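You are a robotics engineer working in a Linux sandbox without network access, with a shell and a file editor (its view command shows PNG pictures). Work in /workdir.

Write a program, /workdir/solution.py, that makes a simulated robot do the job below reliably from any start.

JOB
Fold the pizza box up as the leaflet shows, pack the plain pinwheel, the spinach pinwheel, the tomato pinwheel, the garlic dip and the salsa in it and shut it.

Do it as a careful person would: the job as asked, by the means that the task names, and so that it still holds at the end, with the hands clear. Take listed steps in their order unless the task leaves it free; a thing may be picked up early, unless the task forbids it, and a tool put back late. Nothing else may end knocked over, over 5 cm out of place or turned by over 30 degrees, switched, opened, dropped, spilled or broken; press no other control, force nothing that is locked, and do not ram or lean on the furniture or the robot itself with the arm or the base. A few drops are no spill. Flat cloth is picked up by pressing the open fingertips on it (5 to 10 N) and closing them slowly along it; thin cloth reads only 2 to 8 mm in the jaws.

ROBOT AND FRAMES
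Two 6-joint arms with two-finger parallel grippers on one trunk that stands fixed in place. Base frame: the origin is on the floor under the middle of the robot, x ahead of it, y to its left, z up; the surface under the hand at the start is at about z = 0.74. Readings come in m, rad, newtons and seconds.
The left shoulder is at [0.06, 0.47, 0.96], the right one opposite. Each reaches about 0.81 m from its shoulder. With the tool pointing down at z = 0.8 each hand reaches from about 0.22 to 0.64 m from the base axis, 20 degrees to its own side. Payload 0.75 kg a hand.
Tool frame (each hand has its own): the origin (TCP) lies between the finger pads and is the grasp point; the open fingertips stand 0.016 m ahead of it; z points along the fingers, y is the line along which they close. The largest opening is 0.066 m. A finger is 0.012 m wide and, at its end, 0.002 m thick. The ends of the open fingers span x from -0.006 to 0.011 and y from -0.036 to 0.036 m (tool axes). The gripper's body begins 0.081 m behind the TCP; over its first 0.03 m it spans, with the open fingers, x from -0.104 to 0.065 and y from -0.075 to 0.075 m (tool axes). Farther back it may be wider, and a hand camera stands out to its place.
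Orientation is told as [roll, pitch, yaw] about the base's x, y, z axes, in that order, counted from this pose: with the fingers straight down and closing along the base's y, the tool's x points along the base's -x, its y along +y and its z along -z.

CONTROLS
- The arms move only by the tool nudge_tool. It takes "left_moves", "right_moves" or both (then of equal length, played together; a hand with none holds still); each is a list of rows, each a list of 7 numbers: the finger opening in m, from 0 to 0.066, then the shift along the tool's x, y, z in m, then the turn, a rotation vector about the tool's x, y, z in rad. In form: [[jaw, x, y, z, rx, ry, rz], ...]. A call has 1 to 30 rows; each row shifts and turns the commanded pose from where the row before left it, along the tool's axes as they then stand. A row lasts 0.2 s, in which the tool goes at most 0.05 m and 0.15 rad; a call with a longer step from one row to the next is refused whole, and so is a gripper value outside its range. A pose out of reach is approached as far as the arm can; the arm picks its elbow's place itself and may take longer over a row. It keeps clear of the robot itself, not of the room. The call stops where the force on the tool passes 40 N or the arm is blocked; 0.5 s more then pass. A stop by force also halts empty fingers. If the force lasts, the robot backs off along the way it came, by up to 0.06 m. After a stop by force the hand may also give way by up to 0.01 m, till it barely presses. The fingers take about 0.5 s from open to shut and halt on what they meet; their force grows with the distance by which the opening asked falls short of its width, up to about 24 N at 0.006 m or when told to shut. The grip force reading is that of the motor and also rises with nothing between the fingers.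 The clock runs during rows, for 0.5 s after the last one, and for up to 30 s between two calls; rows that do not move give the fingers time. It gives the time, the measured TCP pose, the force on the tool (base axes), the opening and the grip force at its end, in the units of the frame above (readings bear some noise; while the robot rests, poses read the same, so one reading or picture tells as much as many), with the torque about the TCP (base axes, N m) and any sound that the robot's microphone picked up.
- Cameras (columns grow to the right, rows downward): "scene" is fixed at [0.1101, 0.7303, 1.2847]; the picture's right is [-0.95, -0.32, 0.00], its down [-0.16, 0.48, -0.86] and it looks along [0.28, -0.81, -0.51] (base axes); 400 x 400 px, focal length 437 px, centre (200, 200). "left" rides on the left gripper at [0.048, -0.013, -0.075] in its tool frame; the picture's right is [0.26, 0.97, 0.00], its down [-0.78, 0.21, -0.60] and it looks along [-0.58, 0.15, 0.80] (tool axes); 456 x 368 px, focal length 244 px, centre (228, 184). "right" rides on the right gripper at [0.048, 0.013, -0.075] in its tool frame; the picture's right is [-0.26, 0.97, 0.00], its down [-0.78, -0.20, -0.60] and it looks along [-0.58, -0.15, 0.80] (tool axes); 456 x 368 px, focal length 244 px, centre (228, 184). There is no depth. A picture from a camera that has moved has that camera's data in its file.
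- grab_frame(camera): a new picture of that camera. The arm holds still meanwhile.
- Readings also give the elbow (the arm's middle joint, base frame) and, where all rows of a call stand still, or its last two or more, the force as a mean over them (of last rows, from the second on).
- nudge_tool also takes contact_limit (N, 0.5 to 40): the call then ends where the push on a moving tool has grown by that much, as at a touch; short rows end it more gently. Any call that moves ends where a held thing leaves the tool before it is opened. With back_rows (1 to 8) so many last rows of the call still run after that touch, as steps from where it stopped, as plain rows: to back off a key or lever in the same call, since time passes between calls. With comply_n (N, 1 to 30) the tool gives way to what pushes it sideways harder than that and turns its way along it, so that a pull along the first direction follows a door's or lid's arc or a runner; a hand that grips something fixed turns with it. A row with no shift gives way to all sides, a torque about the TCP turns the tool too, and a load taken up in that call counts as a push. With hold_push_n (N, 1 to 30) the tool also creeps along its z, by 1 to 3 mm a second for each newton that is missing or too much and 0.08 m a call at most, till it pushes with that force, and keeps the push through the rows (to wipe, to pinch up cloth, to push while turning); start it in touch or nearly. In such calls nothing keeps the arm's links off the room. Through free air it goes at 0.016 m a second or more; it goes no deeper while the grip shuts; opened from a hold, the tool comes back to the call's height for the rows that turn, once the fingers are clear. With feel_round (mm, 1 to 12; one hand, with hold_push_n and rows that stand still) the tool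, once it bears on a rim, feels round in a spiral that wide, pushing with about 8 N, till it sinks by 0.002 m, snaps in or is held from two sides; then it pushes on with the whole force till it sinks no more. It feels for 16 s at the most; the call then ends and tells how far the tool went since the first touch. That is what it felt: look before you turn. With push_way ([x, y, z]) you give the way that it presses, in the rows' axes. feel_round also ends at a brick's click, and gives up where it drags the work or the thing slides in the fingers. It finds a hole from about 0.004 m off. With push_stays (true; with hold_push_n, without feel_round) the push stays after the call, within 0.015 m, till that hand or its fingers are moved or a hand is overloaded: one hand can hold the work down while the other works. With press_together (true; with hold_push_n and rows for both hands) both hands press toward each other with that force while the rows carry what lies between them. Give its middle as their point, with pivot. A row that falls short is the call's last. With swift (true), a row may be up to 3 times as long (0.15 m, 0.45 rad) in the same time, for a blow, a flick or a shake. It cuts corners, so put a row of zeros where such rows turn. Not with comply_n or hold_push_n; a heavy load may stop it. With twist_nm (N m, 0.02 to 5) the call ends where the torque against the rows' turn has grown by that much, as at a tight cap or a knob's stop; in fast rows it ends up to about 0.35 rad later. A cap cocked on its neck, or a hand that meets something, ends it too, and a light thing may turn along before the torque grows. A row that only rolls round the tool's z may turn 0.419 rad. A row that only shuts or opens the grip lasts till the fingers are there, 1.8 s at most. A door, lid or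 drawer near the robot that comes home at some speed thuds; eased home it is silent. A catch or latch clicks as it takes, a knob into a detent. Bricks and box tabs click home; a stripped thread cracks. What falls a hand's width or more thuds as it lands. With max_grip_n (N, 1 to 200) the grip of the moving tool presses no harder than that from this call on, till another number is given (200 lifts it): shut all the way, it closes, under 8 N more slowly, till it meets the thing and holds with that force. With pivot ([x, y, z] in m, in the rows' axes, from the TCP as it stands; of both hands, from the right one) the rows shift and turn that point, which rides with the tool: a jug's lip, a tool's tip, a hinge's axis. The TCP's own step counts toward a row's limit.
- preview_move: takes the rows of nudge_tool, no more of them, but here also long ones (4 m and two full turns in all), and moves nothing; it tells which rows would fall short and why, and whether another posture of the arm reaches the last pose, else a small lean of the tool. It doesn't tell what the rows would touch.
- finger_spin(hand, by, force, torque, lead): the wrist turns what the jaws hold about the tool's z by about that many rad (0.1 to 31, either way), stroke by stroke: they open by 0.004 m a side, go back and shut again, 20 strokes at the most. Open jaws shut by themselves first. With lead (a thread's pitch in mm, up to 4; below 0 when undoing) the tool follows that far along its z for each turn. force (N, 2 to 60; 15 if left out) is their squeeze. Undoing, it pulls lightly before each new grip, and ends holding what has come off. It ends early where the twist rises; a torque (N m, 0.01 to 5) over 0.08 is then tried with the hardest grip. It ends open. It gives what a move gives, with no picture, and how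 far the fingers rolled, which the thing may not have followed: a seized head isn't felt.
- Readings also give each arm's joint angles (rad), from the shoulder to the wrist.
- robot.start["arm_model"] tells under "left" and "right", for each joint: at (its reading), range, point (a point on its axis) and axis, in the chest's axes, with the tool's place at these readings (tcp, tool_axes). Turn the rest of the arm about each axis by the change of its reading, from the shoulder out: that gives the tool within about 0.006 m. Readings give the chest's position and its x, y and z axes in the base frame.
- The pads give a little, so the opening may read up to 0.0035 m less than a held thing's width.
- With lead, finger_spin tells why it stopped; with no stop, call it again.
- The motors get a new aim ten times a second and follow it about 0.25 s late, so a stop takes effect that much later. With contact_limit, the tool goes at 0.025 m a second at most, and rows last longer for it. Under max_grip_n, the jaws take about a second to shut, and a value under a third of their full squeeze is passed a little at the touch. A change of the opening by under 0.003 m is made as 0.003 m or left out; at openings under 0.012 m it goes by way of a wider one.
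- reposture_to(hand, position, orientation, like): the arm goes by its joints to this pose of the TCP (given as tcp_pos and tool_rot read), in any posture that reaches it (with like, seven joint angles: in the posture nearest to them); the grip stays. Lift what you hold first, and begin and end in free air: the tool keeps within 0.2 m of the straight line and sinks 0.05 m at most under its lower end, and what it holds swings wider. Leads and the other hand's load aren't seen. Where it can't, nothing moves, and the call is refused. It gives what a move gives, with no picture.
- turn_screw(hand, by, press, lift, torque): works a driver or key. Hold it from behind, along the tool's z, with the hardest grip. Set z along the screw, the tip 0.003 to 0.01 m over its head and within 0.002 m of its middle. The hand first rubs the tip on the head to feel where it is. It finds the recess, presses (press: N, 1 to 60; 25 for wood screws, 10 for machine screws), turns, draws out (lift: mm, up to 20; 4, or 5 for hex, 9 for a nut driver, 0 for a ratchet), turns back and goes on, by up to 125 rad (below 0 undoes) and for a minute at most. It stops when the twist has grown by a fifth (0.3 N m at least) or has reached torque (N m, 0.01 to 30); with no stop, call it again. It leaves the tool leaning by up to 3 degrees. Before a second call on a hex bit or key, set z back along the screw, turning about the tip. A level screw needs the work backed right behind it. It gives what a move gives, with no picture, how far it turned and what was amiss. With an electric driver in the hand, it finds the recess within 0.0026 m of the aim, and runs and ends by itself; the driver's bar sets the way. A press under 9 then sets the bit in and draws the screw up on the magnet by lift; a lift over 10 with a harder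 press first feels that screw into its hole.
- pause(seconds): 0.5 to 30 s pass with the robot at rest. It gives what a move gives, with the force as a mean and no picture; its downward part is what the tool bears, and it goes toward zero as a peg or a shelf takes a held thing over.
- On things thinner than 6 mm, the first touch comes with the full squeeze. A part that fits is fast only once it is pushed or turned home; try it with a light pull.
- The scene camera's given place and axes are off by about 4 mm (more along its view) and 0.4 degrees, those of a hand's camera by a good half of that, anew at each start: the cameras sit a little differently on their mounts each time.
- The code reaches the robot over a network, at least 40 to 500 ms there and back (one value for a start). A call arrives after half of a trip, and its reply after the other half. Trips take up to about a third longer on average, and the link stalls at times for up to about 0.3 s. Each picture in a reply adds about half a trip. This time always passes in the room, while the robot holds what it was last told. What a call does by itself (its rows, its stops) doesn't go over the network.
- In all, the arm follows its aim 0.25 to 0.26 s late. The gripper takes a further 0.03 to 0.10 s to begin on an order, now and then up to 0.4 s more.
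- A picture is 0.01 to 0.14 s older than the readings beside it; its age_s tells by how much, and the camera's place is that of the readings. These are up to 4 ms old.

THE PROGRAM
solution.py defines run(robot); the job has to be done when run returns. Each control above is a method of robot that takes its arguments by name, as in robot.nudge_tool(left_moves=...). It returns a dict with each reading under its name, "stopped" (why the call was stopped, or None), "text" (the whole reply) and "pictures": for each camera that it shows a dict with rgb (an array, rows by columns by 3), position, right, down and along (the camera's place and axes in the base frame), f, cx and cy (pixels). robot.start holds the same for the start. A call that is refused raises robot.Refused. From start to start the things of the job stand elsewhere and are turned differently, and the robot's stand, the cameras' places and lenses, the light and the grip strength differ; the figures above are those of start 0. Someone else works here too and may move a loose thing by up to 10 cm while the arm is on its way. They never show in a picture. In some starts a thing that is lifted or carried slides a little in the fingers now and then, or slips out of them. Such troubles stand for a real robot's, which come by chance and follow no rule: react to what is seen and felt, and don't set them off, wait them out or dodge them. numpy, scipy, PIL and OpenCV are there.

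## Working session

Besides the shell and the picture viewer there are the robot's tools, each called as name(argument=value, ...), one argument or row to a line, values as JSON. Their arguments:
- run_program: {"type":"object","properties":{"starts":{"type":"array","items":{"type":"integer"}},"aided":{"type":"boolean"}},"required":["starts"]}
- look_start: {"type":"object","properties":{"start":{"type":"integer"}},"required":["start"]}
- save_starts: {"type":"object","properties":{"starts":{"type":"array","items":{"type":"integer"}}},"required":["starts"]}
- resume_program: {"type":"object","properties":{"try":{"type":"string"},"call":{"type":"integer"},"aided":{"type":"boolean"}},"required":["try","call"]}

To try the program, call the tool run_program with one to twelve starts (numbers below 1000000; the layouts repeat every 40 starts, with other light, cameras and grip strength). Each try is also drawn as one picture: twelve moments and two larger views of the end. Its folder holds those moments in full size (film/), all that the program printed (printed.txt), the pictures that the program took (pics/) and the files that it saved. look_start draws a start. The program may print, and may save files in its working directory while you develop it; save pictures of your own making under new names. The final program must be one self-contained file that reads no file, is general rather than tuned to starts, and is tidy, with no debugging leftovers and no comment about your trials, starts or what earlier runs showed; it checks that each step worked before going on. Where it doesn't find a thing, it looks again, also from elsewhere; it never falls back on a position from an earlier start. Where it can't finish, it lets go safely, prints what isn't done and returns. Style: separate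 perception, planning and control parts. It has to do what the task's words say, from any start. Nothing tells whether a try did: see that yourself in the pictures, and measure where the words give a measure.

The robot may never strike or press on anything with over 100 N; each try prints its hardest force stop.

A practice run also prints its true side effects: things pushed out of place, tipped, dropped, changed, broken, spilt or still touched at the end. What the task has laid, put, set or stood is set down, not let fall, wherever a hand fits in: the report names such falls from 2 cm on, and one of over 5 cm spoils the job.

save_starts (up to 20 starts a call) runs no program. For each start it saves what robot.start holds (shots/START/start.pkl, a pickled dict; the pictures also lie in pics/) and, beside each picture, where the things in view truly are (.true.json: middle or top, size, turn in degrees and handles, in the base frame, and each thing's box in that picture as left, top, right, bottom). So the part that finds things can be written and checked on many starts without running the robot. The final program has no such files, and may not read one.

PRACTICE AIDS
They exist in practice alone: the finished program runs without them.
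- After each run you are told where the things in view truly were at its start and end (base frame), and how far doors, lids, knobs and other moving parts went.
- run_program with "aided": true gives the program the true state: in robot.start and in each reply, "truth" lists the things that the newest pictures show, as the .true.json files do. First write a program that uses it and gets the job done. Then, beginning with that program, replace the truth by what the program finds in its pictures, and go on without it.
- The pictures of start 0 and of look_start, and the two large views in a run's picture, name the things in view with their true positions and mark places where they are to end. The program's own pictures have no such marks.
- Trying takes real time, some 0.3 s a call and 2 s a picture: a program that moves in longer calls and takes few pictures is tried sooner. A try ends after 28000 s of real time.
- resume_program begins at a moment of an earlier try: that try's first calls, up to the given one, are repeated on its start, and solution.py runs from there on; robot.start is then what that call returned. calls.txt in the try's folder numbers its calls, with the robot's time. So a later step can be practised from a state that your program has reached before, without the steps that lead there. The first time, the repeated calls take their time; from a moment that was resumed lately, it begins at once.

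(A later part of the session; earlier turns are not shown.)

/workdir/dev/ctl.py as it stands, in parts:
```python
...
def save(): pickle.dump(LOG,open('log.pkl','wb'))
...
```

run_program(
  starts=[268,269,270,271,272,273,274,275,276,277,278,279],
)

```text
start 268: the program ran to its end; ended at 1603 s after 646 calls; force stops 0; side effects: none; picture: runs/081_start268/film.png
truly, at the start (base frame, m): pizza box middle [0.386, -0.069, 0.741], turned -176.0 degrees; plain pinwheel middle [0.538, 0.294, 0.754], turned -89.0 degrees; pizza box inside top [0.386, -0.071, 0.743], turned -176.0 degrees; spinach pinwheel middle [0.453, 0.292, 0.754], turned -19.0 degrees; tomato pinwheel middle [0.368, 0.291, 0.754], turned 51.0 degrees; garlic dip middle [0.499, 0.211, 0.754], turned 91.0 degrees; salsa middle [0.409, 0.21, 0.754], turned 91.0 degrees; pizza box right front ear middle [0.256, 0.05, 0.741], turned to -0.0 degrees (shut 90.0, open 0.0); pizza box right side middle [0.265, -0.077, 0.741], turned to 0.0 degrees (shut 90.0, open 0.0); pizza box front wall middle [0.377, 0.057, 0.741], turned to -0.0 degrees (shut 90.0, open 0.0); pizza box wall top middle [0.375, 0.085, 0.741], turned to -0.0 degrees (shut 90.0, open 0.0); pizza box inner wall middle [0.373, 0.112, 0.741], turned to 0.0 degrees (shut 90.0, open 0.0); pizza box right back ear middle [0.274, -0.203, 0.741], turned to 0.0 degrees (shut 90.0, open 0.0); small orange t-shirt middle [0.422, 0.468, 0.772], its own corners (two of the hem, then the upper outer ends) [[0.501, 0.473, 0.741], [0.429, 0.465, 0.741], [0.373, 0.567, 0.741], [0.477, 0.391, 0.741]], the middle of its top edge [0.338, 0.491, 0.745], 20% lying open; black serving tray middle [0.454, 0.251, 0.746],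 turned 91.0 degrees; pizza box back wall middle [0.395, -0.195, 0.741], turned to -0.0 degrees (shut 90.0, open 0.0)
truly, at the end (base frame, m): pizza box middle [0.379, -0.108, 0.741], turned -176.0 degrees; plain pinwheel middle [0.424, -0.139, 0.753], turned 154.0 degrees; pizza box inside top [0.38, -0.11, 0.743], turned -176.0 degrees; spinach pinwheel middle [0.339, -0.15, 0.753], turned -164.0 degrees; tomato pinwheel middle [0.375, -0.105, 0.753], turned -81.0 degrees; garlic dip middle [0.411, -0.062, 0.753], turned 64.0 degrees; salsa middle [0.333, -0.066, 0.753], turned 89.0 degrees; small orange t-shirt middle [0.422, 0.468, 0.772], its own corners (two of the hem, then the upper outer ends) [[0.501, 0.473, 0.741], [0.429, 0.465, 0.741], [0.373, 0.567, 0.741], [0.477, 0.391, 0.741]], the middle of its top edge [0.338, 0.491, 0.745], 20% lying open; pizza box right back ear middle [0.317, -0.211, 0.766], turned to 89.5 degrees (shut 90.0, open 0.0)
truly, parts that move: pizza box right front ear turns from 90 (shut) to 0 (open) degrees: -0 at the start, -14.6 to 145.2 on the way, 89.6 at the end; pizza box right side turns from 90 (shut) to 0 (open) degrees: 0 at the start, -0.1 to 143 on the way, 89.6 at the end; pizza box front wall turns from 90 (shut) to 0 (open) degrees: -0 at the start, -0.1 to 92.7 on the way, 89.4 at the end; pizza box wall top turns from 90 (shut) to 0 (open) degrees: -0 at the start, -0.2 to 97 on the way, 92.4 at the end; pizza box inner wall turns from 90 (shut) to 0 (open) degrees: 0 at the start, 0 to 106.9 on the way, 86.7 at the end; pizza box right back ear turns from 90 (shut) to 0 (open) degrees: 0 at the start, -17.2 to 138.9 on the way, 89.5 at the end; pizza box back wall turns from 90 (shut) to 0 (open) degrees: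 -0 at the start, -2.9 to 90.5 on the way, 88 at the end; pizza box left front ear turns from 90 (shut) to 0 (open) degrees: -0 at the start, -20.5 to 146.6 on the way, 89.6 at the end
Done: find the blank and the tray
fold the far side up: the fingers missed the card; trying again
Done: fold the sides up
Done: turn the front ears in
Done: roll the front wall over
Done: turn the back ears in
Done: fold the lid's wings and flap up
Done: fold the back wall up
Done: pack the pinwheels and the dips
Done: shut the lid

start 269: the program ran to its end; ended at 1801 s after 719 calls; force stops 0; side effects: none; picture: runs/081_start269/film.png
truly, at the start (base frame, m): pizza box middle [0.427, -0.189, 0.741], turned -164.0 degrees; plain pinwheel middle [0.318, 0.083, 0.754], turned 93.0 degrees; pizza box inside top [0.428, -0.19, 0.743], turned -164.0 degrees; spinach pinwheel middle [0.403, 0.088, 0.754], turned 163.0 degrees; tomato pinwheel middle [0.488, 0.092, 0.754], turned -127.0 degrees; garlic dip middle [0.353, 0.167, 0.754], turned -87.0 degrees; salsa middle [0.443, 0.172, 0.754], turned -87.0 degrees; black serving tray middle [0.401, 0.129, 0.746], turned -87.0 degrees; pizza box right front ear middle [0.275, -0.101, 0.741], turned to -0.0 degrees (shut 90.0, open 0.0); pizza box wall top middle [0.384, -0.041, 0.741], turned to -0.0 degrees (shut 90.0, open 0.0); pizza box front wall middle [0.392, -0.067, 0.741], turned to -0.0 degrees (shut 90.0, open 0.0); pizza box inner wall middle [0.376, -0.014, 0.741], turned to 0.0 degrees (shut 90.0, open 0.0); pizza box right side middle [0.311, -0.223, 0.741], turned to 0.0 degrees (shut 90.0, open 0.0); small orange t-shirt middle [0.472, 0.418, 0.772], its own corners (two of the hem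, then the upper outer ends) [[0.551, 0.423, 0.741], [0.479, 0.415, 0.741], [0.423, 0.517, 0.741], [0.527, 0.341, 0.741]], the middle of its top edge [0.388, 0.441, 0.745], 20% lying open; pizza box left front ear middle [0.507, -0.032, 0.741], turned to -0.0 degrees (shut 90.0, open 0.0); pizza box right back ear middle [0.347, -0.343, 0.741], turned to 0.0 degrees (shut 90.0, open 0.0)
truly, at the end (base frame, m): pizza box middle [0.384, -0.101, 0.741], turned -177.0 degrees; plain pinwheel middle [0.423, -0.133, 0.753], turned 140.0 degrees; pizza box inside top [0.384, -0.103, 0.743], turned -177.0 degrees; spinach pinwheel middle [0.344, -0.14, 0.753], turned 145.0 degrees; tomato pinwheel middle [0.379, -0.096, 0.753], turned -148.0 degrees; garlic dip middle [0.419, -0.054, 0.753], turned -98.0 degrees; salsa middle [0.341, -0.059, 0.753], turned -112.0 degrees; pizza box right back ear middle [0.32, -0.203, 0.766], turned to 89.5 degrees (shut 90.0, open 0.0)
truly, parts that move: pizza box right front ear turns from 90 (shut) to 0 (open) degrees: -0 at the start, -14.6 to 146.3 on the way, 89.6 at the end; pizza box wall top turns from 90 (shut) to 0 (open) degrees: -0 at the start, -0 to 94 on the way, 91.9 at the end; pizza box front wall turns from 90 (shut) to 0 (open) degrees: -0 at the start, -0 to 92.3 on the way, 89.4 at the end; pizza box inner wall turns from 90 (shut) to 0 (open) degrees: 0 at the start, 0 to 105.7 on the way, 87.2 at the end; pizza box right side turns from 90 (shut) to 0 (open) degrees: 0 at the start, -0.3 to 142.9 on the way, 89.6 at the end; pizza box left front ear turns from 90 (shut) to 0 (open) degrees: -0 at the start, -19.9 to 141.4 on the way, 89.6 at the end; pizza box right back ear turns from 90 (shut) to 0 (open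) degrees: 0 at the start, -17.6 to 141.3 on the way, 89.5 at the end; pizza box left side turns from 90 (shut) to 0 (open) degrees: 0 at the start, -0.1 to 144.8 on the way, 89.6 at the end
Done: find the blank and the tray
Done: fold the sides up
Done: turn the front ears in
Done: roll the front wall over
Done: turn the back ears in
Done: fold the lid's wings and flap up
Done: fold the back wall up
Done: pack the pinwheels and the dips
Done: shut the lid

start 270: the program ran to its end; ended at 1754 s after 702 calls; force stops 1, the hardest at 40 N; side effects: none; picture: runs/081_start270/film.png
truly, at the start (base frame, m): pizza box middle [0.394, -0.211, 0.741], turned 164.0 degrees; plain pinwheel middle [0.447, 0.158, 0.754], turned -80.0 degrees; pizza box inside top [0.394, -0.213, 0.743], turned 164.0 degrees; spinach pinwheel middle [0.363, 0.143, 0.754], turned -10.0 degrees; tomato pinwheel middle [0.279, 0.129, 0.754], turned 60.0 degrees; garlic dip middle [0.422, 0.071, 0.754], turned 100.0 degrees; salsa middle [0.333, 0.055, 0.754], turned 100.0 degrees; pizza box front wall middle [0.43, -0.09, 0.741], turned to -0.0 degrees (shut 90.0, open 0.0); pizza box wall top middle [0.438, -0.063, 0.741], turned to -0.0 degrees (shut 90.0, open 0.0); pizza box right front ear middle [0.314, -0.055, 0.741], turned to -0.0 degrees (shut 90.0, open 0.0); pizza box inner wall middle [0.446, -0.037, 0.741], turned to 0.0 degrees (shut 90.0, open 0.0); pizza box right side middle [0.278, -0.177, 0.741], turned to 0.0 degrees (shut 90.0, open 0.0); pizza box left front ear middle [0.546, -0.123, 0.741], turned to -0.0 degrees (shut 90.0, open 0.0); pizza box left side middle [0.51, -0.246, 0.741], turned to 0.0 degrees (shut 90.0, open 0.0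); black serving tray middle [0.37, 0.103, 0.746], turned 100.0 degrees; pizza box back wall middle [0.358, -0.332, 0.741], turned to -0.0 degrees (shut 90.0, open 0.0)
truly, at the end (base frame, m): pizza box middle [0.37, -0.111, 0.741], turned -177.0 degrees; plain pinwheel middle [0.332, -0.154, 0.753], turned -108.0 degrees; pizza box inside top [0.371, -0.113, 0.743], turned -177.0 degrees; spinach pinwheel middle [0.409, -0.145, 0.753], turned 56.0 degrees; tomato pinwheel middle [0.365, -0.106, 0.753], turned 79.0 degrees; garlic dip middle [0.402, -0.063, 0.753], turned 89.0 degrees; salsa middle [0.326, -0.066, 0.753], turned 92.0 degrees; small orange t-shirt middle [0.422, 0.368, 0.772], its own corners (two of the hem, then the upper outer ends) [[0.501, 0.373, 0.741], [0.429, 0.365, 0.741], [0.373, 0.467, 0.741], [0.477, 0.291, 0.741]], the middle of its top edge [0.338, 0.391, 0.745], 20% lying open; pizza box right back ear middle [0.307, -0.213, 0.766], turned to 89.4 degrees (shut 90.0, open 0.0); pizza box back wall middle [0.376, -0.214, 0.766], turned to 87.7 degrees (shut 90.0, open 0.0)
truly, parts that move: pizza box front wall turns from 90 (shut) to 0 (open) degrees: -0 at the start, -0 to 92.3 on the way, 89.4 at the end; pizza box wall top turns from 90 (shut) to 0 (open) degrees: -0 at the start, -0 to 97.1 on the way, 92.6 at the end; pizza box right front ear turns from 90 (shut) to 0 (open) degrees: -0 at the start, -15.2 to 146.5 on the way, 89.6 at the end; pizza box inner wall turns from 90 (shut) to 0 (open) degrees: 0 at the start, 0 to 101.2 on the way, 86.5 at the end; pizza box right side turns from 90 (shut) to 0 (open) degrees: 0 at the start, -0.1 to 143.2 on the way, 89.6 at the end; pizza box left front ear turns from 90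 (shut) to 0 (open) degrees: -0 at the start, -20 to 144.6 on the way, 89.6 at the end; pizza box left side turns from 90 (shut) to 0 (open) degrees: 0 at the start, -0.1 to 144.8 on the way, 89.6 at the end; pizza box back wall turns from 90 (shut) to 0 (open) degrees: -0 at the start, -3 to 90.5 on the way, 87.7 at the end
Done: find the blank and the tray
fold the near side up: the right hand was stopped; trying again
Done: fold the sides up
Done: turn the front ears in
Done: roll the front wall over
turn the near back ear in: the fingers missed the card; trying again
Done: turn the back ears in
Done: fold the lid's wings and flap up
Done: fold the back wall up
Done: pack the pinwheels and the dips
Done: shut the lid

start 271: the program ran to its end; ended at 1857 s after 653 calls; force stops 0; side effects: none; picture: runs/081_start271/film.png
truly, at the start (base frame, m): pizza box middle [0.315, -0.162, 0.741], turned -158.0 degrees; plain pinwheel middle [0.52, 0.192, 0.754], turned -103.0 degrees; pizza box inside top [0.316, -0.164, 0.743], turned -158.0 degrees; spinach pinwheel middle [0.437, 0.21, 0.754], turned -33.0 degrees; tomato pinwheel middle [0.354, 0.229, 0.754], turned 37.0 degrees; garlic dip middle [0.463, 0.12, 0.754], turned 77.0 degrees; salsa middle [0.375, 0.14, 0.754], turned 77.0 degrees; pizza box left front ear middle [0.381, 0.001, 0.741], turned to -0.0 degrees (shut 90.0, open 0.0); pizza box front wall middle [0.269, -0.045, 0.741], turned to -0.0 degrees (shut 90.0, open 0.0); pizza box left side middle [0.428, -0.118, 0.741], turned to 0.0 degrees (shut 90.0, open 0.0); pizza box wall top middle [0.258, -0.019, 0.741], turned to -0.0 degrees (shut 90.0, open 0.0); pizza box inner wall middle [0.248, 0.007, 0.741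], turned to 0.0 degrees (shut 90.0, open 0.0); pizza box right side middle [0.202, -0.207, 0.741], turned to 0.0 degrees (shut 90.0, open 0.0); pizza box left back ear middle [0.474, -0.235, 0.741], turned to 0.0 degrees (shut 90.0, open 0.0); pizza box back wall middle [0.361, -0.28, 0.741], turned to -0.0 degrees (shut 90.0, open 0.0); small orange t-shirt middle [0.372, 0.418, 0.772], its own corners (two of the hem, then the upper outer ends) [[0.451, 0.423, 0.741], [0.379, 0.415, 0.741], [0.323, 0.517, 0.741], [0.427, 0.341, 0.741]], the middle of its top edge [0.288, 0.441, 0.745], 20% lying open
truly, at the end (base frame, m): pizza box middle [0.377, -0.096, 0.741], turned -180.0 degrees; plain pinwheel middle [0.42, -0.132, 0.753], turned 155.0 degrees; pizza box inside top [0.377, -0.097, 0.743], turned -180.0 degrees; spinach pinwheel middle [0.335, -0.138, 0.753], turned -166.0 degrees; tomato pinwheel middle [0.374, -0.094, 0.753], turned -85.0 degrees; garlic dip middle [0.412, -0.052, 0.753], turned 62.0 degrees; salsa middle [0.335, -0.052, 0.753], turned 86.0 degrees; small orange t-shirt middle [0.372, 0.418, 0.772], its own corners (two of the hem, then the upper outer ends) [[0.451, 0.423, 0.741], [0.379, 0.415, 0.741], [0.323, 0.517, 0.741], [0.427, 0.341, 0.741]], the middle of its top edge [0.288, 0.441, 0.745], 20% lying open; pizza box right back ear middle [0.309, -0.195, 0.766], turned to 89.4 degrees (shut 90.0, open 0.0)
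truly, parts that move: pizza box left front ear turns from 90 (shut) to 0 (open) degrees: -0 at the start, -18.4 to 145.1 on the way, 89.6 at the end; pizza box front wall turns from 90 (shut) to 0 (open) degrees: -0 at the start, -0 to 92.6 on the way, 89.4 at the end; pizza box left side turns from 90 (shut) to 0 (open) degrees: 0 at the start, -0.1 to 144.2 on the way, 89.7 at the end; pizza box wall top turns from 90 (shut) to 0 (open) degrees: -0 at the start, -0.1 to 97.6 on the way, 93.7 at the end; pizza box inner wall turns from 90 (shut) to 0 (open) degrees: 0 at the start, 0 to 108.8 on the way, 85.4 at the end; pizza box right side turns from 90 (shut) to 0 (open) degrees: 0 at the start, -0.1 to 142.9 on the way, 89.6 at the end; pizza box left back ear turns from 90 (shut) to 0 (open) degrees: 0 at the start, -20.2 to 148.6 on the way, 89.4 at the end; pizza box back wall turns from 90 (shut) to 0 (open) degrees: -0 at the start, -8.4 to 90.5 on the way, 87.6 at the end
Done: find the blank and the tray
Done: fold the sides up
Done: turn the front ears in
Done: roll the front wall over
Done: turn the back ears in
Done: fold the lid's wings and flap up
Done: fold the back wall up
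Done: pack the pinwheels and the dips
Done: shut the lid

start 272: the program ran to its end; ended at 1669 s after 679 calls; force stops 0; side effects: none; picture: runs/081_start272/film.png
truly, at the start (base frame, m): pizza box middle [0.281, -0.085, 0.741], turned -175.0 degrees; plain pinwheel middle [0.322, 0.208, 0.754], turned 87.0 degrees; pizza box inside top [0.281, -0.087, 0.743], turned -175.0 degrees; spinach pinwheel middle [0.407, 0.204, 0.754], turned 157.0 degrees; tomato pinwheel middle [0.492, 0.2, 0.754], turned -133.0 degrees; garlic dip middle [0.366, 0.288, 0.754], turned -93.0 degrees; salsa middle [0.456, 0.284, 0.754], turned -93.0 degrees; black serving tray middle [0.409, 0.245, 0.746], turned -93.0 degrees; pizza box front wall middle [0.269, 0.041, 0.741], turned to -0.0 degrees (shut 90.0, open 0.0); small orange t-shirt middle [0.372, 0.518, 0.772], its own corners (two of the hem, then the upper outer ends) [[0.451, 0.523, 0.741], [0.379, 0.515, 0.741], [0.323, 0.617, 0.741], [0.427, 0.441, 0.741]], the middle of its top edge [0.288, 0.541, 0.745], 20% lying open; pizza box wall top middle [0.267, 0.068, 0.741], turned to -0.0 degrees (shut 90.0, open 0.0); pizza box left side middle [0.402, -0.074, 0.741], turned to 0.0 degrees (shut 90.0, open 0.0); pizza box inner wall middle [0.264, 0.096, 0.741], turned to 0.0 degrees (shut 90.0, open 0.0); pizza box left front ear middle [0.39, 0.053, 0.741], turned to -0.0 degrees (shut 90.0, open 0.0); pizza box back wall middle [0.293, -0.211, 0.741], turned to -0.0 degrees (shut 90.0, open 0.0); pizza box left back ear middle [0.413, -0.199, 0.741], turned to 0.0 degrees (shut 90.0, open 0.0)
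truly, at the end (base frame, m): pizza box middle [0.397, -0.104, 0.741], turned 178.0 degrees; plain pinwheel middle [0.435, -0.141, 0.753], turned 151.0 degrees; pizza box inside top [0.396, -0.106, 0.743], turned 178.0 degrees; spinach pinwheel middle [0.356, -0.144, 0.753], turned 155.0 degrees; tomato pinwheel middle [0.397, -0.099, 0.753], turned -136.0 degrees; garlic dip middle [0.437, -0.064, 0.753], turned -106.0 degrees; salsa middle [0.358, -0.058, 0.753], turned -104.0 degrees; black serving tray middle [0.409, 0.245, 0.746], turned -93.0 degrees; pizza box right back ear middle [0.323, -0.2, 0.766], turned to 89.5 degrees (shut 90.0, open 0.0)
truly, parts that move: pizza box front wall turns from 90 (shut) to 0 (open) degrees: -0 at the start, -0 to 92.6 on the way, 89.4 at the end; pizza box wall top turns from 90 (shut) to 0 (open) degrees: -0 at the start, -0 to 97.1 on the way, 91.9 at the end; pizza box left side turns from 90 (shut) to 0 (open) degrees: 0 at the start, -0.1 to 143.9 on the way, 89.6 at the end; pizza box inner wall turns from 90 (shut) to 0 (open) degrees: 0 at the start, 0 to 109.5 on the way, 87.3 at the end; pizza box left front ear turns from 90 (shut) to 0 (open) degrees: -0 at the start, -17.6 to 145.8 on the way, 89.6 at the end; pizza box back wall turns from 90 (shut) to 0 (open) degrees: -0 at the start, -9.1 to 90.5 on the way, 87.5 at the end; pizza box left back ear turns from 90 (shut) to 0 (open) degrees: 0 at the start, -19.7 to 148.8 on the way, 89.5 at the end; pizza box right back ear turns from 90 (shut) to 0 (open) degrees: 0 at the start, -14.7 to 144.1 on the way, 89.5 at the end
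Done: find the blank and the tray
Done: fold the sides up
Done: turn the front ears in
Done: roll the front wall over
Done: turn the back ears in
Done: fold the lid's wings and flap up
Done: fold the back wall up
Done: pack the pinwheels and the dips
Done: shut the lid

start 273: the program ran to its end; ended at 1679 s after 634 calls; force stops 0; side effects: none; picture: runs/081_start273/film.png
truly, at the start (base frame, m): pizza box middle [0.41, -0.178, 0.741], turned 148.0 degrees; plain pinwheel middle [0.595, 0.212, 0.754], turned -99.0 degrees; pizza box inside top [0.409, -0.18, 0.743], turned 148.0 degrees; spinach pinwheel middle [0.511, 0.226, 0.754], turned -29.0 degrees; tomato pinwheel middle [0.427, 0.24, 0.754], turned 41.0 degrees; garlic dip middle [0.542, 0.137, 0.754], turned 81.0 degrees; salsa middle [0.453, 0.152, 0.754], turned 81.0 degrees; small orange t-shirt middle [0.422, 0.418, 0.772], its own corners (two of the hem, then the upper outer ends) [[0.501, 0.423, 0.741], [0.429, 0.415, 0.741], [0.372, 0.517, 0.741], [0.477, 0.342, 0.741]], the middle of its top edge [0.338, 0.441, 0.745], 20% lying open; black serving tray middle [0.504, 0.185, 0.746], turned 81.0 degrees; pizza box right side middle [0.307, -0.114, 0.741], turned to 0.0 degrees (shut 90.0, open 0.0); pizza box right front ear middle [0.375, -0.006, 0.741], turned to -0.0 degrees (shut 90.0, open 0.0); pizza box right back ear middle [0.24, -0.22, 0.741], turned to 0.0 degrees (shut 90.0, open 0.0); pizza box front wall middle [0.477, -0.072, 0.741], turned to -0.0 degrees (shut 90.0, open 0.0); pizza box back wall middle [0.342, -0.285, 0.741], turned to -0.0 degrees (shut 90.0, open 0.0); pizza box wall top middle [0.492, -0.048, 0.741], turned to -0.0 degrees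 (shut 90.0, open 0.0); pizza box inner wall middle [0.506, -0.025, 0.741], turned to 0.0 degrees (shut 90.0, open 0.0)
truly, at the end (base frame, m): pizza box middle [0.355, -0.12, 0.741], turned -176.0 degrees; plain pinwheel middle [0.392, -0.151, 0.753], turned -86.0 degrees; pizza box inside top [0.355, -0.122, 0.743], turned -176.0 degrees; spinach pinwheel middle [0.316, -0.16, 0.753], turned -171.0 degrees; tomato pinwheel middle [0.353, -0.113, 0.753], turned -80.0 degrees; garlic dip middle [0.389, -0.071, 0.753], turned 55.0 degrees; salsa middle [0.312, -0.075, 0.753], turned 54.0 degrees; small orange t-shirt middle [0.422, 0.418, 0.772], its own corners (two of the hem, then the upper outer ends) [[0.501, 0.423, 0.741], [0.429, 0.415, 0.741], [0.372, 0.517, 0.741], [0.477, 0.342, 0.741]], the middle of its top edge [0.338, 0.441, 0.745], 20% lying open; pizza box right back ear middle [0.294, -0.224, 0.766], turned to 89.5 degrees (shut 90.0, open 0.0); pizza box back wall middle [0.363, -0.222, 0.766], turned to 88.3 degrees (shut 90.0, open 0.0)
truly, parts that move: pizza box right side turns from 90 (shut) to 0 (open) degrees: 0 at the start, -0.1 to 143.3 on the way, 89.6 at the end; pizza box right front ear turns from 90 (shut) to 0 (open) degrees: -0 at the start, -15.7 to 146.2 on the way, 89.6 at the end; pizza box right back ear turns from 90 (shut) to 0 (open) degrees: 0 at the start, -18 to 147.9 on the way, 89.5 at the end; pizza box front wall turns from 90 (shut) to 0 (open) degrees: -0 at the start, -0 to 93.3 on the way, 89.4 at the end; pizza box back wall turns from 90 (shut) to 0 (open) degrees: -0 at the start, -9.2 to 90.5 on the way, 88.3 at the end; pizza box wall top turns from 90 (shut) to 0 (open) degrees: -0 at the start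, -0 to 97.5 on the way, 93 at the end; pizza box inner wall turns from 90 (shut) to 0 (open) degrees: 0 at the start, 0 to 102.6 on the way, 86.2 at the end; pizza box right lid wing turns from 90 (shut) to 0 (open) degrees: 0 at the start, 0 to 144.9 on the way, 87.9 at the end
Done: find the blank and the tray
Done: fold the sides up
Done: turn the front ears in
Done: roll the front wall over
Done: turn the back ears in
Done: fold the lid's wings and flap up
Done: fold the back wall up
Done: pack the pinwheels and the dips
Done: shut the lid

start 274: the program ran to its end; ended at 1685 s after 611 calls; force stops 0; side effects: none; picture: runs/081_start274/film.png
truly, at the start (base frame, m): pizza box middle [0.396, -0.132, 0.741], turned 165.0 degrees; plain pinwheel middle [0.36, 0.142, 0.754], turned 77.0 degrees; pizza box inside top [0.396, -0.134, 0.743], turned 165.0 degrees; spinach pinwheel middle [0.443, 0.123, 0.754], turned 147.0 degrees; tomato pinwheel middle [0.526, 0.104, 0.754], turned -143.0 degrees; garlic dip middle [0.417, 0.213, 0.754], turned -103.0 degrees; salsa middle [0.505, 0.193, 0.754], turned -103.0 degrees; black serving tray middle [0.452, 0.163, 0.746], turned -103.0 degrees; small orange t-shirt middle [0.472, 0.418, 0.772], its own corners (two of the hem, then the upper outer ends) [[0.551, 0.423, 0.741], [0.479, 0.415, 0.741], [0.423, 0.517, 0.741], [0.527, 0.341, 0.741]], the middle of its top edge [0.388, 0.441, 0.745], 20% lying open; pizza box right side middle [0.279, -0.1, 0.741], turned to 0.0 degrees (shut 90.0, open 0.0); pizza box right front ear middle [0.313, 0.023, 0.741], turned to -0.0 degrees (shut 90.0, open 0.0); pizza box inner wall middle [0.444, 0.043, 0.741], turned to 0.0 degrees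 (shut 90.0, open 0.0); pizza box right back ear middle [0.247, -0.222, 0.741], turned to 0.0 degrees (shut 90.0, open 0.0); pizza box wall top middle [0.437, 0.017, 0.741], turned to -0.0 degrees (shut 90.0, open 0.0); pizza box front wall middle [0.429, -0.01, 0.741], turned to -0.0 degrees (shut 90.0, open 0.0); pizza box back wall middle [0.363, -0.254, 0.741], turned to -0.0 degrees (shut 90.0, open 0.0)
truly, at the end (base frame, m): pizza box middle [0.38, -0.088, 0.741], turned -179.0 degrees; plain pinwheel middle [0.418, -0.124, 0.753], turned 77.0 degrees; pizza box inside top [0.38, -0.09, 0.743], turned -179.0 degrees; spinach pinwheel middle [0.338, -0.126, 0.753], turned 123.0 degrees; tomato pinwheel middle [0.374, -0.079, 0.753], turned -166.0 degrees; garlic dip middle [0.422, -0.041, 0.753], turned 122.0 degrees; salsa middle [0.337, -0.042, 0.753], turned 126.0 degrees; small orange t-shirt middle [0.472, 0.418, 0.772], its own corners (two of the hem, then the upper outer ends) [[0.551, 0.423, 0.741], [0.479, 0.415, 0.741], [0.423, 0.517, 0.741], [0.527, 0.341, 0.741]], the middle of its top edge [0.388, 0.441, 0.745], 20% lying open
truly, parts that move: pizza box right side turns from 90 (shut) to 0 (open) degrees: 0 at the start, -0.2 to 143.5 on the way, 89.5 at the end; pizza box right front ear turns from 90 (shut) to 0 (open) degrees: -0 at the start, -16.5 to 143.3 on the way, 89.6 at the end; pizza box inner wall turns from 90 (shut) to 0 (open) degrees: 0 at the start, 0 to 108.7 on the way, 89.4 at the end; pizza box right back ear turns from 90 (shut) to 0 (open) degrees: 0 at the start, -18.5 to 143.8 on the way, 89.5 at the end; pizza box wall top turns from 90 (shut) to 0 (open) degrees: -0 at the start, -0.5 to 97.3 on the way,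 89.7 at the end; pizza box front wall turns from 90 (shut) to 0 (open) degrees: -0 at the start, -0 to 92.6 on the way, 89.4 at the end; pizza box back wall turns from 90 (shut) to 0 (open) degrees: -0 at the start, -2.9 to 90.5 on the way, 90.5 at the end; pizza box left side turns from 90 (shut) to 0 (open) degrees: 0 at the start, -0.1 to 144.9 on the way, 89.4 at the end
Done: find the blank and the tray
Done: fold the sides up
Done: turn the front ears in
Done: roll the front wall over
Done: turn the back ears in
Done: fold the lid's wings and flap up
Done: fold the back wall up
Done: pack the pinwheels and the dips
Done: shut the lid

start 275: the program ran to its end; ended at 1170 s after 514 calls; force stops 3, the hardest at 44 N; side effects: pizza box on the floor; picture: runs/081_start275/film.png
truly, at the start (base frame, m): pizza box middle [0.451, -0.189, 0.741], turned 154.0 degrees; plain pinwheel middle [0.341, 0.157, 0.754], turned 87.0 degrees; pizza box inside top [0.45, -0.191, 0.743], turned 154.0 degrees; spinach pinwheel middle [0.426, 0.153, 0.754], turned 157.0 degrees; tomato pinwheel middle [0.511, 0.149, 0.754], turned -133.0 degrees; garlic dip middle [0.385, 0.237, 0.754], turned -93.0 degrees; salsa middle [0.475, 0.232, 0.754], turned -93.0 degrees; pizza box right side middle [0.342, -0.136, 0.741], turned to 0.0 degrees (shut 90.0, open 0.0); pizza box right front ear middle [0.399, -0.021, 0.741], turned to -0.0 degrees (shut 90.0, open 0.0); pizza box front wall middle [0.507, -0.076, 0.741], turned to -0.0 degrees (shut 90.0, open 0.0); pizza box wall top middle [0.519, -0.051, 0.741], turned to -0.0 degrees (shut 90.0, open 0.0); pizza box right back ear middle [0.287, -0.249, 0.741], turned to 0.0 degrees (shut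 90.0, open 0.0); black serving tray middle [0.428, 0.194, 0.746], turned -93.0 degrees; pizza box inner wall middle [0.531, -0.026, 0.741], turned to 0.0 degrees (shut 90.0, open 0.0); pizza box back wall middle [0.396, -0.303, 0.741], turned to -0.0 degrees (shut 90.0, open 0.0); small orange t-shirt middle [0.472, 0.418, 0.772], its own corners (two of the hem, then the upper outer ends) [[0.551, 0.423, 0.741], [0.479, 0.415, 0.741], [0.423, 0.517, 0.741], [0.527, 0.341, 0.741]], the middle of its top edge [0.388, 0.441, 0.745], 20% lying open
truly, at the end (base frame, m): pizza box middle [0.282, 0.262, 0.001], turned -125.0 degrees; plain pinwheel middle [0.34, 0.164, 0.754], turned 85.0 degrees; spinach pinwheel middle [0.425, 0.157, 0.754], turned 155.0 degrees; tomato pinwheel middle [0.509, 0.151, 0.754], turned -135.0 degrees; garlic dip middle [0.386, 0.243, 0.754], turned -95.0 degrees; salsa middle [0.476, 0.236, 0.754], turned -95.0 degrees; small orange t-shirt middle [0.472, 0.418, 0.772], its own corners (two of the hem, then the upper outer ends) [[0.551, 0.423, 0.741], [0.479, 0.415, 0.741], [0.423, 0.517, 0.741], [0.527, 0.341, 0.741]], the middle of its top edge [0.388, 0.441, 0.745], 20% lying open
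truly, parts that move: pizza box right side turns from 90 (shut) to 0 (open) degrees: 0 at the start, 0 to 142.7 on the way, 89.5 at the end; pizza box right front ear turns from 90 (shut) to 0 (open) degrees: -0 at the start, -14.2 to 145.3 on the way, 89.6 at the end; pizza box front wall turns from 90 (shut) to 0 (open) degrees: -0 at the start, -0 to 92.5 on the way, 89.4 at the end; pizza box wall top turns from 90 (shut) to 0 (open) degrees: -0 at the start, -0 to 97.2 on the way, 90.8 at the end; pizza box right back ear turns from 90 (shut) to 0 (open) degrees: 0 at the start, -16.8 to 139.3 on the way, 87.4 at the end; pizza box inner wall turns from 90 (shut) to 0 (open) degrees: 0 at the start, 0 to 106 on the way, 88.3 at the end; pizza box back wall turns from 90 (shut) to 0 (open) degrees: -0 at the start, -2.9 to 69.7 on the way, 27.2 at the end; pizza box left side turns from 90 (shut) to 0 (open) degrees: 0 at the start, -0.5 to 144.6 on the way, 89.3 at the end
Done: find the blank and the tray
Done: fold the sides up
Done: turn the front ears in
Done: roll the front wall over
Done: turn the back ears in
fold the far wing up: the right arm was stopped on its way; trying again
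fold the far wing up: the right arm was stopped on its way; trying again
fold the far wing up: the right arm was stopped on its way; trying again
fold the far wing up: the box is not to be seen; trying again
fold the far wing up: the box is not to be seen; trying again
fold the far wing up: the box is not to be seen; trying again
fold the far wing up: the box is not to be seen; trying again
fold the far wing up: the box is not to be seen; trying again
fold the far wing up: the box is not to be seen; trying again
fold the far wing up: the box is not to be seen; trying again
Stopped: could not fold the far wing up. Not done: fold the lid's wings and flap up; fold the back wall up; pack the pinwheels and the dips; shut the lid.

start 276: the program ran to its end; ended at 1813 s after 768 calls; force stops 0; side effects: none; picture: runs/081_start276/film.png
truly, at the start (base frame, m): pizza box middle [0.455, -0.089, 0.741], turned -167.0 degrees; plain pinwheel middle [0.522, 0.264, 0.754], turned -121.0 degrees; pizza box inside top [0.455, -0.091, 0.743], turned -167.0 degrees; spinach pinwheel middle [0.449, 0.308, 0.754], turned -51.0 degrees; tomato pinwheel middle [0.376, 0.351, 0.754], turned 19.0 degrees; garlic dip middle [0.446, 0.214, 0.754], turned 59.0 degrees; salsa middle [0.369, 0.26, 0.754], turned 59.0 degrees; pizza box right front ear middle [0.308, 0.008, 0.741], turned to -0.0 degrees (shut 90.0, open 0.0); pizza box front wall middle [0.427, 0.034, 0.741], turned to -0.0 degrees (shut 90.0, open 0.0); pizza box right side middle [0.336, -0.116, 0.741], turned to 0.0 degrees (shut 90.0, open 0.0); pizza box wall top middle [0.421, 0.061, 0.741], turned to -0.0 degrees (shut 90.0, open 0.0); pizza box inner wall middle [0.415, 0.088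, 0.741], turned to 0.0 degrees (shut 90.0, open 0.0); black serving tray middle [0.428, 0.273, 0.746], turned 59.0 degrees; small orange t-shirt middle [0.472, 0.518, 0.772], its own corners (two of the hem, then the upper outer ends) [[0.551, 0.523, 0.741], [0.479, 0.515, 0.741], [0.423, 0.617, 0.741], [0.527, 0.441, 0.741]], the middle of its top edge [0.388, 0.541, 0.745], 20% lying open; pizza box left front ear middle [0.545, 0.061, 0.741], turned to -0.0 degrees (shut 90.0, open 0.0); pizza box right back ear middle [0.364, -0.239, 0.741], turned to 0.0 degrees (shut 90.0, open 0.0)
truly, at the end (base frame, m): pizza box middle [0.371, -0.101, 0.741], turned 179.0 degrees; plain pinwheel middle [0.411, -0.13, 0.753], turned 153.0 degrees; pizza box inside top [0.371, -0.103, 0.743], turned 179.0 degrees; spinach pinwheel middle [0.332, -0.137, 0.753], turned -171.0 degrees; tomato pinwheel middle [0.369, -0.095, 0.753], turned -98.0 degrees; garlic dip middle [0.41, -0.058, 0.753], turned 61.0 degrees; salsa middle [0.329, -0.056, 0.753], turned 56.0 degrees; small orange t-shirt middle [0.472, 0.518, 0.772], its own corners (two of the hem, then the upper outer ends) [[0.551, 0.523, 0.741], [0.479, 0.515, 0.741], [0.423, 0.617, 0.741], [0.527, 0.441, 0.741]], the middle of its top edge [0.388, 0.541, 0.745], 20% lying open; black serving tray middle [0.428, 0.273, 0.746], turned 59.0 degrees; pizza box right back ear middle [0.301, -0.199, 0.766], turned to 89.4 degrees (shut 90.0, open 0.0)
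truly, parts that move: pizza box right front ear turns from 90 (shut) to 0 (open) degrees: -0 at the start, -13.5 to 145.7 on the way, 89.6 at the end; pizza box front wall turns from 90 (shut) to 0 (open) degrees: -0 at the start, -0 to 92.4 on the way, 89.4 at the end; pizza box right side turns from 90 (shut) to 0 (open) degrees: 0 at the start, -0.1 to 142.4 on the way, 89.6 at the end; pizza box wall top turns from 90 (shut) to 0 (open) degrees: -0 at the start, -0 to 97 on the way, 90.4 at the end; pizza box inner wall turns from 90 (shut) to 0 (open) degrees: 0 at the start, 0 to 109.4 on the way, 88.8 at the end; pizza box left front ear turns from 90 (shut) to 0 (open) degrees: -0 at the start, -20.8 to 147.7 on the way, 89.6 at the end; pizza box right back ear turns from 90 (shut) to 0 (open) degrees: 0 at the start, -16.6 to 137.1 on the way, 89.4 at the end; pizza box left side turns from 90 (shut) to 0 (open) degrees: 0 at the start, -0.4 to 145.1 on the way, 89.6 at the end
Done: find the blank and the tray
fold the far side up: the fingers missed the card; trying again
fold the far side up: the fingers missed the card; trying again
fold the far side up: the fingers missed the card; trying again
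fold the far side up: the fingers missed the card; trying again
fold the far side up: the fingers missed the card; trying again
fold the far side up: the fingers missed the card; trying again
fold the far side up: the fingers missed the card; trying again
fold the far side up: the fingers missed the card; trying again
Done: fold the sides up
Done: turn the front ears in
Done: roll the front wall over
Done: turn the back ears in
Done: fold the lid's wings and flap up
Done: fold the back wall up
Done: pack the pinwheels and the dips
Done: shut the lid

start 277: the program ran to its end; ended at 1966 s after 674 calls; force stops 2, the hardest at 40 N; side effects: none; picture: runs/081_start277/film.png
truly, at the start (base frame, m): pizza box middle [0.361, -0.133, 0.741], turned 179.0 degrees; plain pinwheel middle [0.279, 0.14, 0.754], turned 92.0 degrees; pizza box inside top [0.361, -0.134, 0.743], turned 179.0 degrees; spinach pinwheel middle [0.364, 0.144, 0.754], turned 162.0 degrees; tomato pinwheel middle [0.449, 0.147, 0.754], turned -128.0 degrees; garlic dip middle [0.316, 0.224, 0.754], turned -88.0 degrees; salsa middle [0.406, 0.227, 0.754], turned -88.0 degrees; small orange t-shirt middle [0.372, 0.468, 0.772], its own corners (two of the hem, then the upper outer ends) [[0.451, 0.473, 0.741], [0.379, 0.465, 0.741], [0.323, 0.567, 0.741], [0.427, 0.391, 0.741]], the middle of its top edge [0.288, 0.491, 0.745], 20% lying open; pizza box right front ear middle [0.242, -0.003, 0.741], turned to -0.0 degrees (shut 90.0, open 0.0); black serving tray middle [0.363, 0.185, 0.746], turned -88.0 degrees; pizza box right side middle [0.239, -0.13, 0.741], turned to 0.0 degrees (shut 90.0, open 0.0); pizza box front wall middle [0.363, -0.006, 0.741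], turned to -0.0 degrees (shut 90.0, open 0.0); pizza box wall top middle [0.363, 0.022, 0.741], turned to -0.0 degrees (shut 90.0, open 0.0); pizza box inner wall middle [0.364, 0.049, 0.741], turned to 0.0 degrees (shut 90.0, open 0.0); pizza box left front ear middle [0.484, -0.007, 0.741], turned to -0.0 degrees (shut 90.0, open 0.0); pizza box right back ear middle [0.237, -0.256, 0.741], turned to 0.0 degrees (shut 90.0, open 0.0)
truly, at the end (base frame, m): pizza box middle [0.367, -0.103, 0.741], turned 180.0 degrees; plain pinwheel middle [0.403, -0.135, 0.753], turned 160.0 degrees; pizza box inside top [0.367, -0.105, 0.743], turned 180.0 degrees; spinach pinwheel middle [0.327, -0.138, 0.753], turned 142.0 degrees; tomato pinwheel middle [0.363, -0.096, 0.753], turned -152.0 degrees; garlic dip middle [0.404, -0.057, 0.753], turned -74.0 degrees; salsa middle [0.324, -0.056, 0.753], turned -119.0 degrees; pizza box right back ear middle [0.298, -0.201, 0.766], turned to 89.4 degrees (shut 90.0, open 0.0)
truly, parts that move: pizza box right front ear turns from 90 (shut) to 0 (open) degrees: -0 at the start, -16.4 to 139.6 on the way, 89.6 at the end; pizza box right side turns from 90 (shut) to 0 (open) degrees: 0 at the start, -0.1 to 143.5 on the way, 89.6 at the end; pizza box front wall turns from 90 (shut) to 0 (open) degrees: -0 at the start, -0 to 92.9 on the way, 89.4 at the end; pizza box wall top turns from 90 (shut) to 0 (open) degrees: -0 at the start, -0 to 95.9 on the way, 93.3 at the end; pizza box inner wall turns from 90 (shut) to 0 (open) degrees: 0 at the start, 0 to 107.6 on the way, 85.8 at the end; pizza box left front ear turns from 90 (shut) to 0 (open) degrees: -0 at the start, -19.5 to 142.7 on the way, 89.6 at the end; pizza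 box right back ear turns from 90 (shut) to 0 (open) degrees: 0 at the start, -18.5 to 137.5 on the way, 89.4 at the end; pizza box left side turns from 90 (shut) to 0 (open) degrees: 0 at the start, -0.1 to 144.6 on the way, 89.6 at the end
Done: find the blank and the tray
fold the near side up: the right hand was stopped; trying again
fold the near side up: the right hand was stopped; trying again
Done: fold the sides up
Done: turn the front ears in
Done: roll the front wall over
Done: turn the back ears in
Done: fold the lid's wings and flap up
Done: fold the back wall up
pack the five things: the plain pinwheel is not in the fingers; trying again
Done: pack the pinwheels and the dips
Done: shut the lid

start 278: the program ran to its end; ended at 1606 s after 596 calls; force stops 0; side effects: none; picture: runs/081_start278/film.png
truly, at the start (base frame, m): pizza box middle [0.354, -0.036, 0.741], turned -153.0 degrees; plain pinwheel middle [0.365, 0.279, 0.754], turned 102.0 degrees; pizza box inside top [0.355, -0.037, 0.743], turned -153.0 degrees; spinach pinwheel middle [0.448, 0.297, 0.754], turned 172.0 degrees; tomato pinwheel middle [0.531, 0.314, 0.754], turned -118.0 degrees; garlic dip middle [0.386, 0.367, 0.754], turned -78.0 degrees; salsa middle [0.475, 0.386, 0.754], turned -78.0 degrees; pizza box front wall middle [0.298, 0.077, 0.741], turned to -0.0 degrees (shut 90.0, open 0.0); pizza box wall top middle [0.285, 0.102, 0.741], turned to -0.0 degrees (shut 90.0, open 0.0); pizza box right front ear middle [0.189, 0.024, 0.741], turned to -0.0 degrees (shut 90.0, open 0.0); pizza box inner wall middle [0.273, 0.127, 0.741], turned to 0.0 degrees (shut 90.0, open 0.0); pizza box right side middle [0.246, -0.09, 0.741], turned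 to 0.0 degrees (shut 90.0, open 0.0); pizza box left front ear middle [0.405, 0.133, 0.741], turned to -0.0 degrees (shut 90.0, open 0.0); pizza box left side middle [0.463, 0.019, 0.741], turned to 0.0 degrees (shut 90.0, open 0.0); pizza box back wall middle [0.411, -0.148, 0.741], turned to -0.0 degrees (shut 90.0, open 0.0); pizza box right back ear middle [0.303, -0.202, 0.741], turned to 0.0 degrees (shut 90.0, open 0.0)
truly, at the end (base frame, m): pizza box middle [0.376, -0.098, 0.741], turned 180.0 degrees; plain pinwheel middle [0.416, -0.131, 0.753], turned 151.0 degrees; pizza box inside top [0.376, -0.099, 0.743], turned 180.0 degrees; spinach pinwheel middle [0.334, -0.139, 0.753], turned 155.0 degrees; tomato pinwheel middle [0.372, -0.093, 0.753], turned -162.0 degrees; garlic dip middle [0.413, -0.052, 0.753], turned -117.0 degrees; salsa middle [0.336, -0.053, 0.753], turned 130.0 degrees; small orange t-shirt middle [0.422, 0.568, 0.772], its own corners (two of the hem, then the upper outer ends) [[0.501, 0.573, 0.741], [0.429, 0.565, 0.741], [0.373, 0.667, 0.741], [0.477, 0.491, 0.741]], the middle of its top edge [0.338, 0.591, 0.745], 20% lying open; black serving tray middle [0.439, 0.337, 0.746], turned -78.0 degrees; pizza box right back ear middle [0.306, -0.196, 0.766], turned to 89.5 degrees (shut 90.0, open 0.0)
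truly, parts that move: pizza box front wall turns from 90 (shut) to 0 (open) degrees: -0 at the start, -0 to 92.9 on the way, 89.4 at the end; pizza box wall top turns from 90 (shut) to 0 (open) degrees: -0 at the start, -0 to 96.6 on the way, 90.2 at the end; pizza box right front ear turns from 90 (shut) to 0 (open) degrees: -0 at the start, -14.6 to 146.3 on the way, 89.6 at the end; pizza box inner wall turns from 90 (shut) to 0 (open) degrees: 0 at the start, 0 to 104.3 on the way, 88.9 at the end; pizza box right side turns from 90 (shut) to 0 (open) degrees: 0 at the start, -0.1 to 143 on the way, 89.6 at the end; pizza box left front ear turns from 90 (shut) to 0 (open) degrees: -0 at the start, -18.5 to 144 on the way, 89.6 at the end; pizza box left side turns from 90 (shut) to 0 (open) degrees: 0 at the start, -0.1 to 144.3 on the way, 89.6 at the end; pizza box back wall turns from 90 (shut) to 0 (open) degrees: -0 at the start, -2.9 to 90.5 on the way, 87.5 at the end
Done: find the blank and the tray
Done: fold the sides up
Done: turn the front ears in
Done: roll the front wall over
Done: turn the back ears in
Done: fold the lid's wings and flap up
Done: fold the back wall up
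Done: pack the pinwheels and the dips
Done: shut the lid

start 279: the program ran to its end; ended at 1830 s after 603 calls; force stops 0; side effects: none; picture: runs/081_start279/film.png
truly, at the start (base frame, m): pizza box middle [0.437, -0.191, 0.741], turned 160.0 degrees; plain pinwheel middle [0.509, 0.171, 0.754], turned -87.0 degrees; pizza box inside top [0.437, -0.192, 0.743], turned 160.0 degrees; spinach pinwheel middle [0.424, 0.166, 0.754], turned -17.0 degrees; tomato pinwheel middle [0.339, 0.161, 0.754], turned 53.0 degrees; garlic dip middle [0.473, 0.086, 0.754], turned 93.0 degrees; salsa middle [0.384, 0.081, 0.754], turned 93.0 degrees; pizza box right side middle [0.323, -0.15, 0.741], turned to 0.0 degrees (shut 90.0, open 0.0); pizza box right front ear middle [0.366, -0.03, 0.741], turned to -0.0 degrees (shut 90.0, open 0.0); black serving tray middle [0.426, 0.125, 0.746], turned 93.0 degrees; pizza box front wall middle [0.48, -0.072, 0.741], turned to -0.0 degrees (shut 90.0, open 0.0); pizza box right back ear middle [0.281, -0.268, 0.741], turned to 0.0 degrees (shut 90.0, open 0.0); pizza box wall top middle [0.489, -0.046, 0.741], turned to -0.0 degrees (shut 90.0, open 0.0); pizza box inner wall middle [0.499, -0.02, 0.741], turned to 0.0 degrees (shut 90.0, open 0.0); small orange t-shirt middle [0.472, 0.418, 0.772], its own corners (two of the hem, then the upper outer ends) [[0.551, 0.423, 0.741], [0.479, 0.415, 0.741], [0.423, 0.517, 0.741], [0.527, 0.341, 0.741]], the middle of its top edge [0.388, 0.441, 0.745], 20% lying open; pizza box back wall middle [0.394, -0.309, 0.741], turned to -0.0 degrees (shut 90.0, open 0.0)
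truly, at the end (base frame, m): pizza box middle [0.37, -0.093, 0.741], turned -179.0 degrees; plain pinwheel middle [0.407, -0.127, 0.753], turned -102.0 degrees; pizza box inside top [0.37, -0.095, 0.743], turned -179.0 degrees; spinach pinwheel middle [0.33, -0.13, 0.753], turned -19.0 degrees; tomato pinwheel middle [0.367, -0.09, 0.753], turned 14.0 degrees; garlic dip middle [0.406, -0.048, 0.753], turned 77.0 degrees; salsa middle [0.33, -0.046, 0.753], turned 76.0 degrees
truly, parts that move: pizza box right side turns from 90 (shut) to 0 (open) degrees: 0 at the start, -0.1 to 143 on the way, 89.6 at the end; pizza box right front ear turns from 90 (shut) to 0 (open) degrees: -0 at the start, -14.7 to 142.9 on the way, 89.6 at the end; pizza box front wall turns from 90 (shut) to 0 (open) degrees: -0 at the start, -0.1 to 92.5 on the way, 89.4 at the end; pizza box right back ear turns from 90 (shut) to 0 (open) degrees: 0 at the start, -17.4 to 146.6 on the way, 89.5 at the end; pizza box wall top turns from 90 (shut) to 0 (open) degrees: -0 at the start, -0 to 97.4 on the way, 93.2 at the end; pizza box inner wall turns from 90 (shut) to 0 (open) degrees: 0 at the start, 0 to 99.4 on the way, 85.9 at the end; pizza box back wall turns from 90 (shut) to 0 (open) degrees: -0 at the start, -3 to 90.6 on the way, 89.3 at the end; pizza box left side turns from 90 (shut) to 0 (open) degrees: 0 at the start, -0.1 to 144.4 on the way, 89.6 at the end
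Done: find the blank and the tray
Done: fold the sides up
Done: turn the front ears in
Done: roll the front wall over
Done: turn the back ears in
Done: fold the lid's wings and flap up
Done: fold the back wall up
Done: pack the pinwheels and the dips
Done: shut the lid
```

```bash
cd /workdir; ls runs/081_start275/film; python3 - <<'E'
from PIL import Image, ImageDraw
W=Image.new('RGB',(4*300,3*260))
for k,s in enumerate(range(268,280)):
    im=Image.open(f'/workdir/runs/081_start{s}/film.png').convert('RGB').crop((190,690,490,950))
    ImageDraw.Draw(im).text((2,2),str(s),fill=(255,0,0)); W.paste(im,((k%4)*300,(k//4)*260))
W.save('/workdir/tmp/m.png')
E
sed -n '385,450p' runs/081_start275/calls.txt | awk '{printf "%s %s %s | ",$1,$2,substr($4,1,5)}'; ls runs/081_start275/pics/*.png | sed 's/.*\///' | tail -60 | tr '\n' ' '
```

```text
00_0s.png
01_41s.png
02_82s.png
03_126s.png
04_181s.png
05_260s.png
06_364s.png
07_529s.png
08_732s.png
09_865s.png
10_1016s.png
11_1170s.png
385 911.3 nudge | 386 911.4 grab_ | 387 916.4 nudge | 388 916.5 grab_ | 389 916.9 grab_ | 390 924.6 nudge | 391 926.4 nudge | 392 926.4 grab_ | 393 926.8 grab_ | 394 933.4 nudge | 395 933.4 grab_ | 396 937.1 nudge | 397 937.2 grab_ | 398 940.0 nudge | 399 940.1 grab_ | 400 944.0 nudge | 401 944.7 repos | 402 944.8 grab_ | 403 948.2 nudge | 404 949.0 repos | 405 950.7 nudge | 406 951.5 repos | 407 953.3 nudge | 408 954.0 repos | 409 956.4 nudge | 410 956.5 grab_ | 411 956.9 grab_ | 412 962.0 nudge | 413 962.1 grab_ | 414 964.4 nudge | 415 964.5 grab_ | 416 967.4 nudge | 417 967.4 grab_ | 418 971.6 nudge | 419 971.6 grab_ | 420 974.1 nudge | 421 974.1 grab_ | 422 977.3 nudge | 423 977.4 grab_ | 424 984.4 nudge | 425 984.5 grab_ | 426 984.9 grab_ | 427 992.4 nudge | 428 992.5 grab_ | 429 995.1 nudge |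 430 995.2 grab_ | 431 998.2 nudge | 432 998.3 grab_ | 433 1002.4 nudge | 434 1002.5 grab_ | 435 1006.8 nudge | 436 1006.9 grab_ | 437 1010.8 nudge | 438 1010.8 grab_ | 439 1015.7 nudge | 440 1015.9 grab_ | 441 1016.3 grab_ | 442 1021.6 nudge | 443 1021.7 grab_ | 444 1026.9 nudge | 445 1027.0 grab_ | 446 1030.5 nudge | 447 1030.6 grab_ | 448 1035.2 nudge | 449 1035.2 grab_ | 450 1038.5 nudge | 447_right.png 449_right.png 451_right.png 454_right.png 462_right.png 463_right.png 466_right.png 468_right.png 470_right.png 472_right.png 474_right.png 476_right.png 478_right.png 479_right.png 481_right.png 483_right.png 485_right.png 487_right.png 489_right.png 491_right.png 494_right.png 495_right.png 497_right.png 499_right.png 501_right.png 503_right.png 505_right.png 507_right.png 509_right.png 510_right.png 512_right.png 514_right.png 516_right.png 518_right.png 520_right.png 523_right.png 525_right.png 526_right.png 528_right.png 530_right.png 532_right.png 534_right.png 536_right.png 538_right.png 540_right.png 541_right.png 543_right.png 545_right.png 547_right.png 549_right.png 551_right.png 554_right.png 556_right.png 557_right.png 559_right.png 561_right.png 563_right.png 565_right.png 567_right.png 569_right.png 
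```

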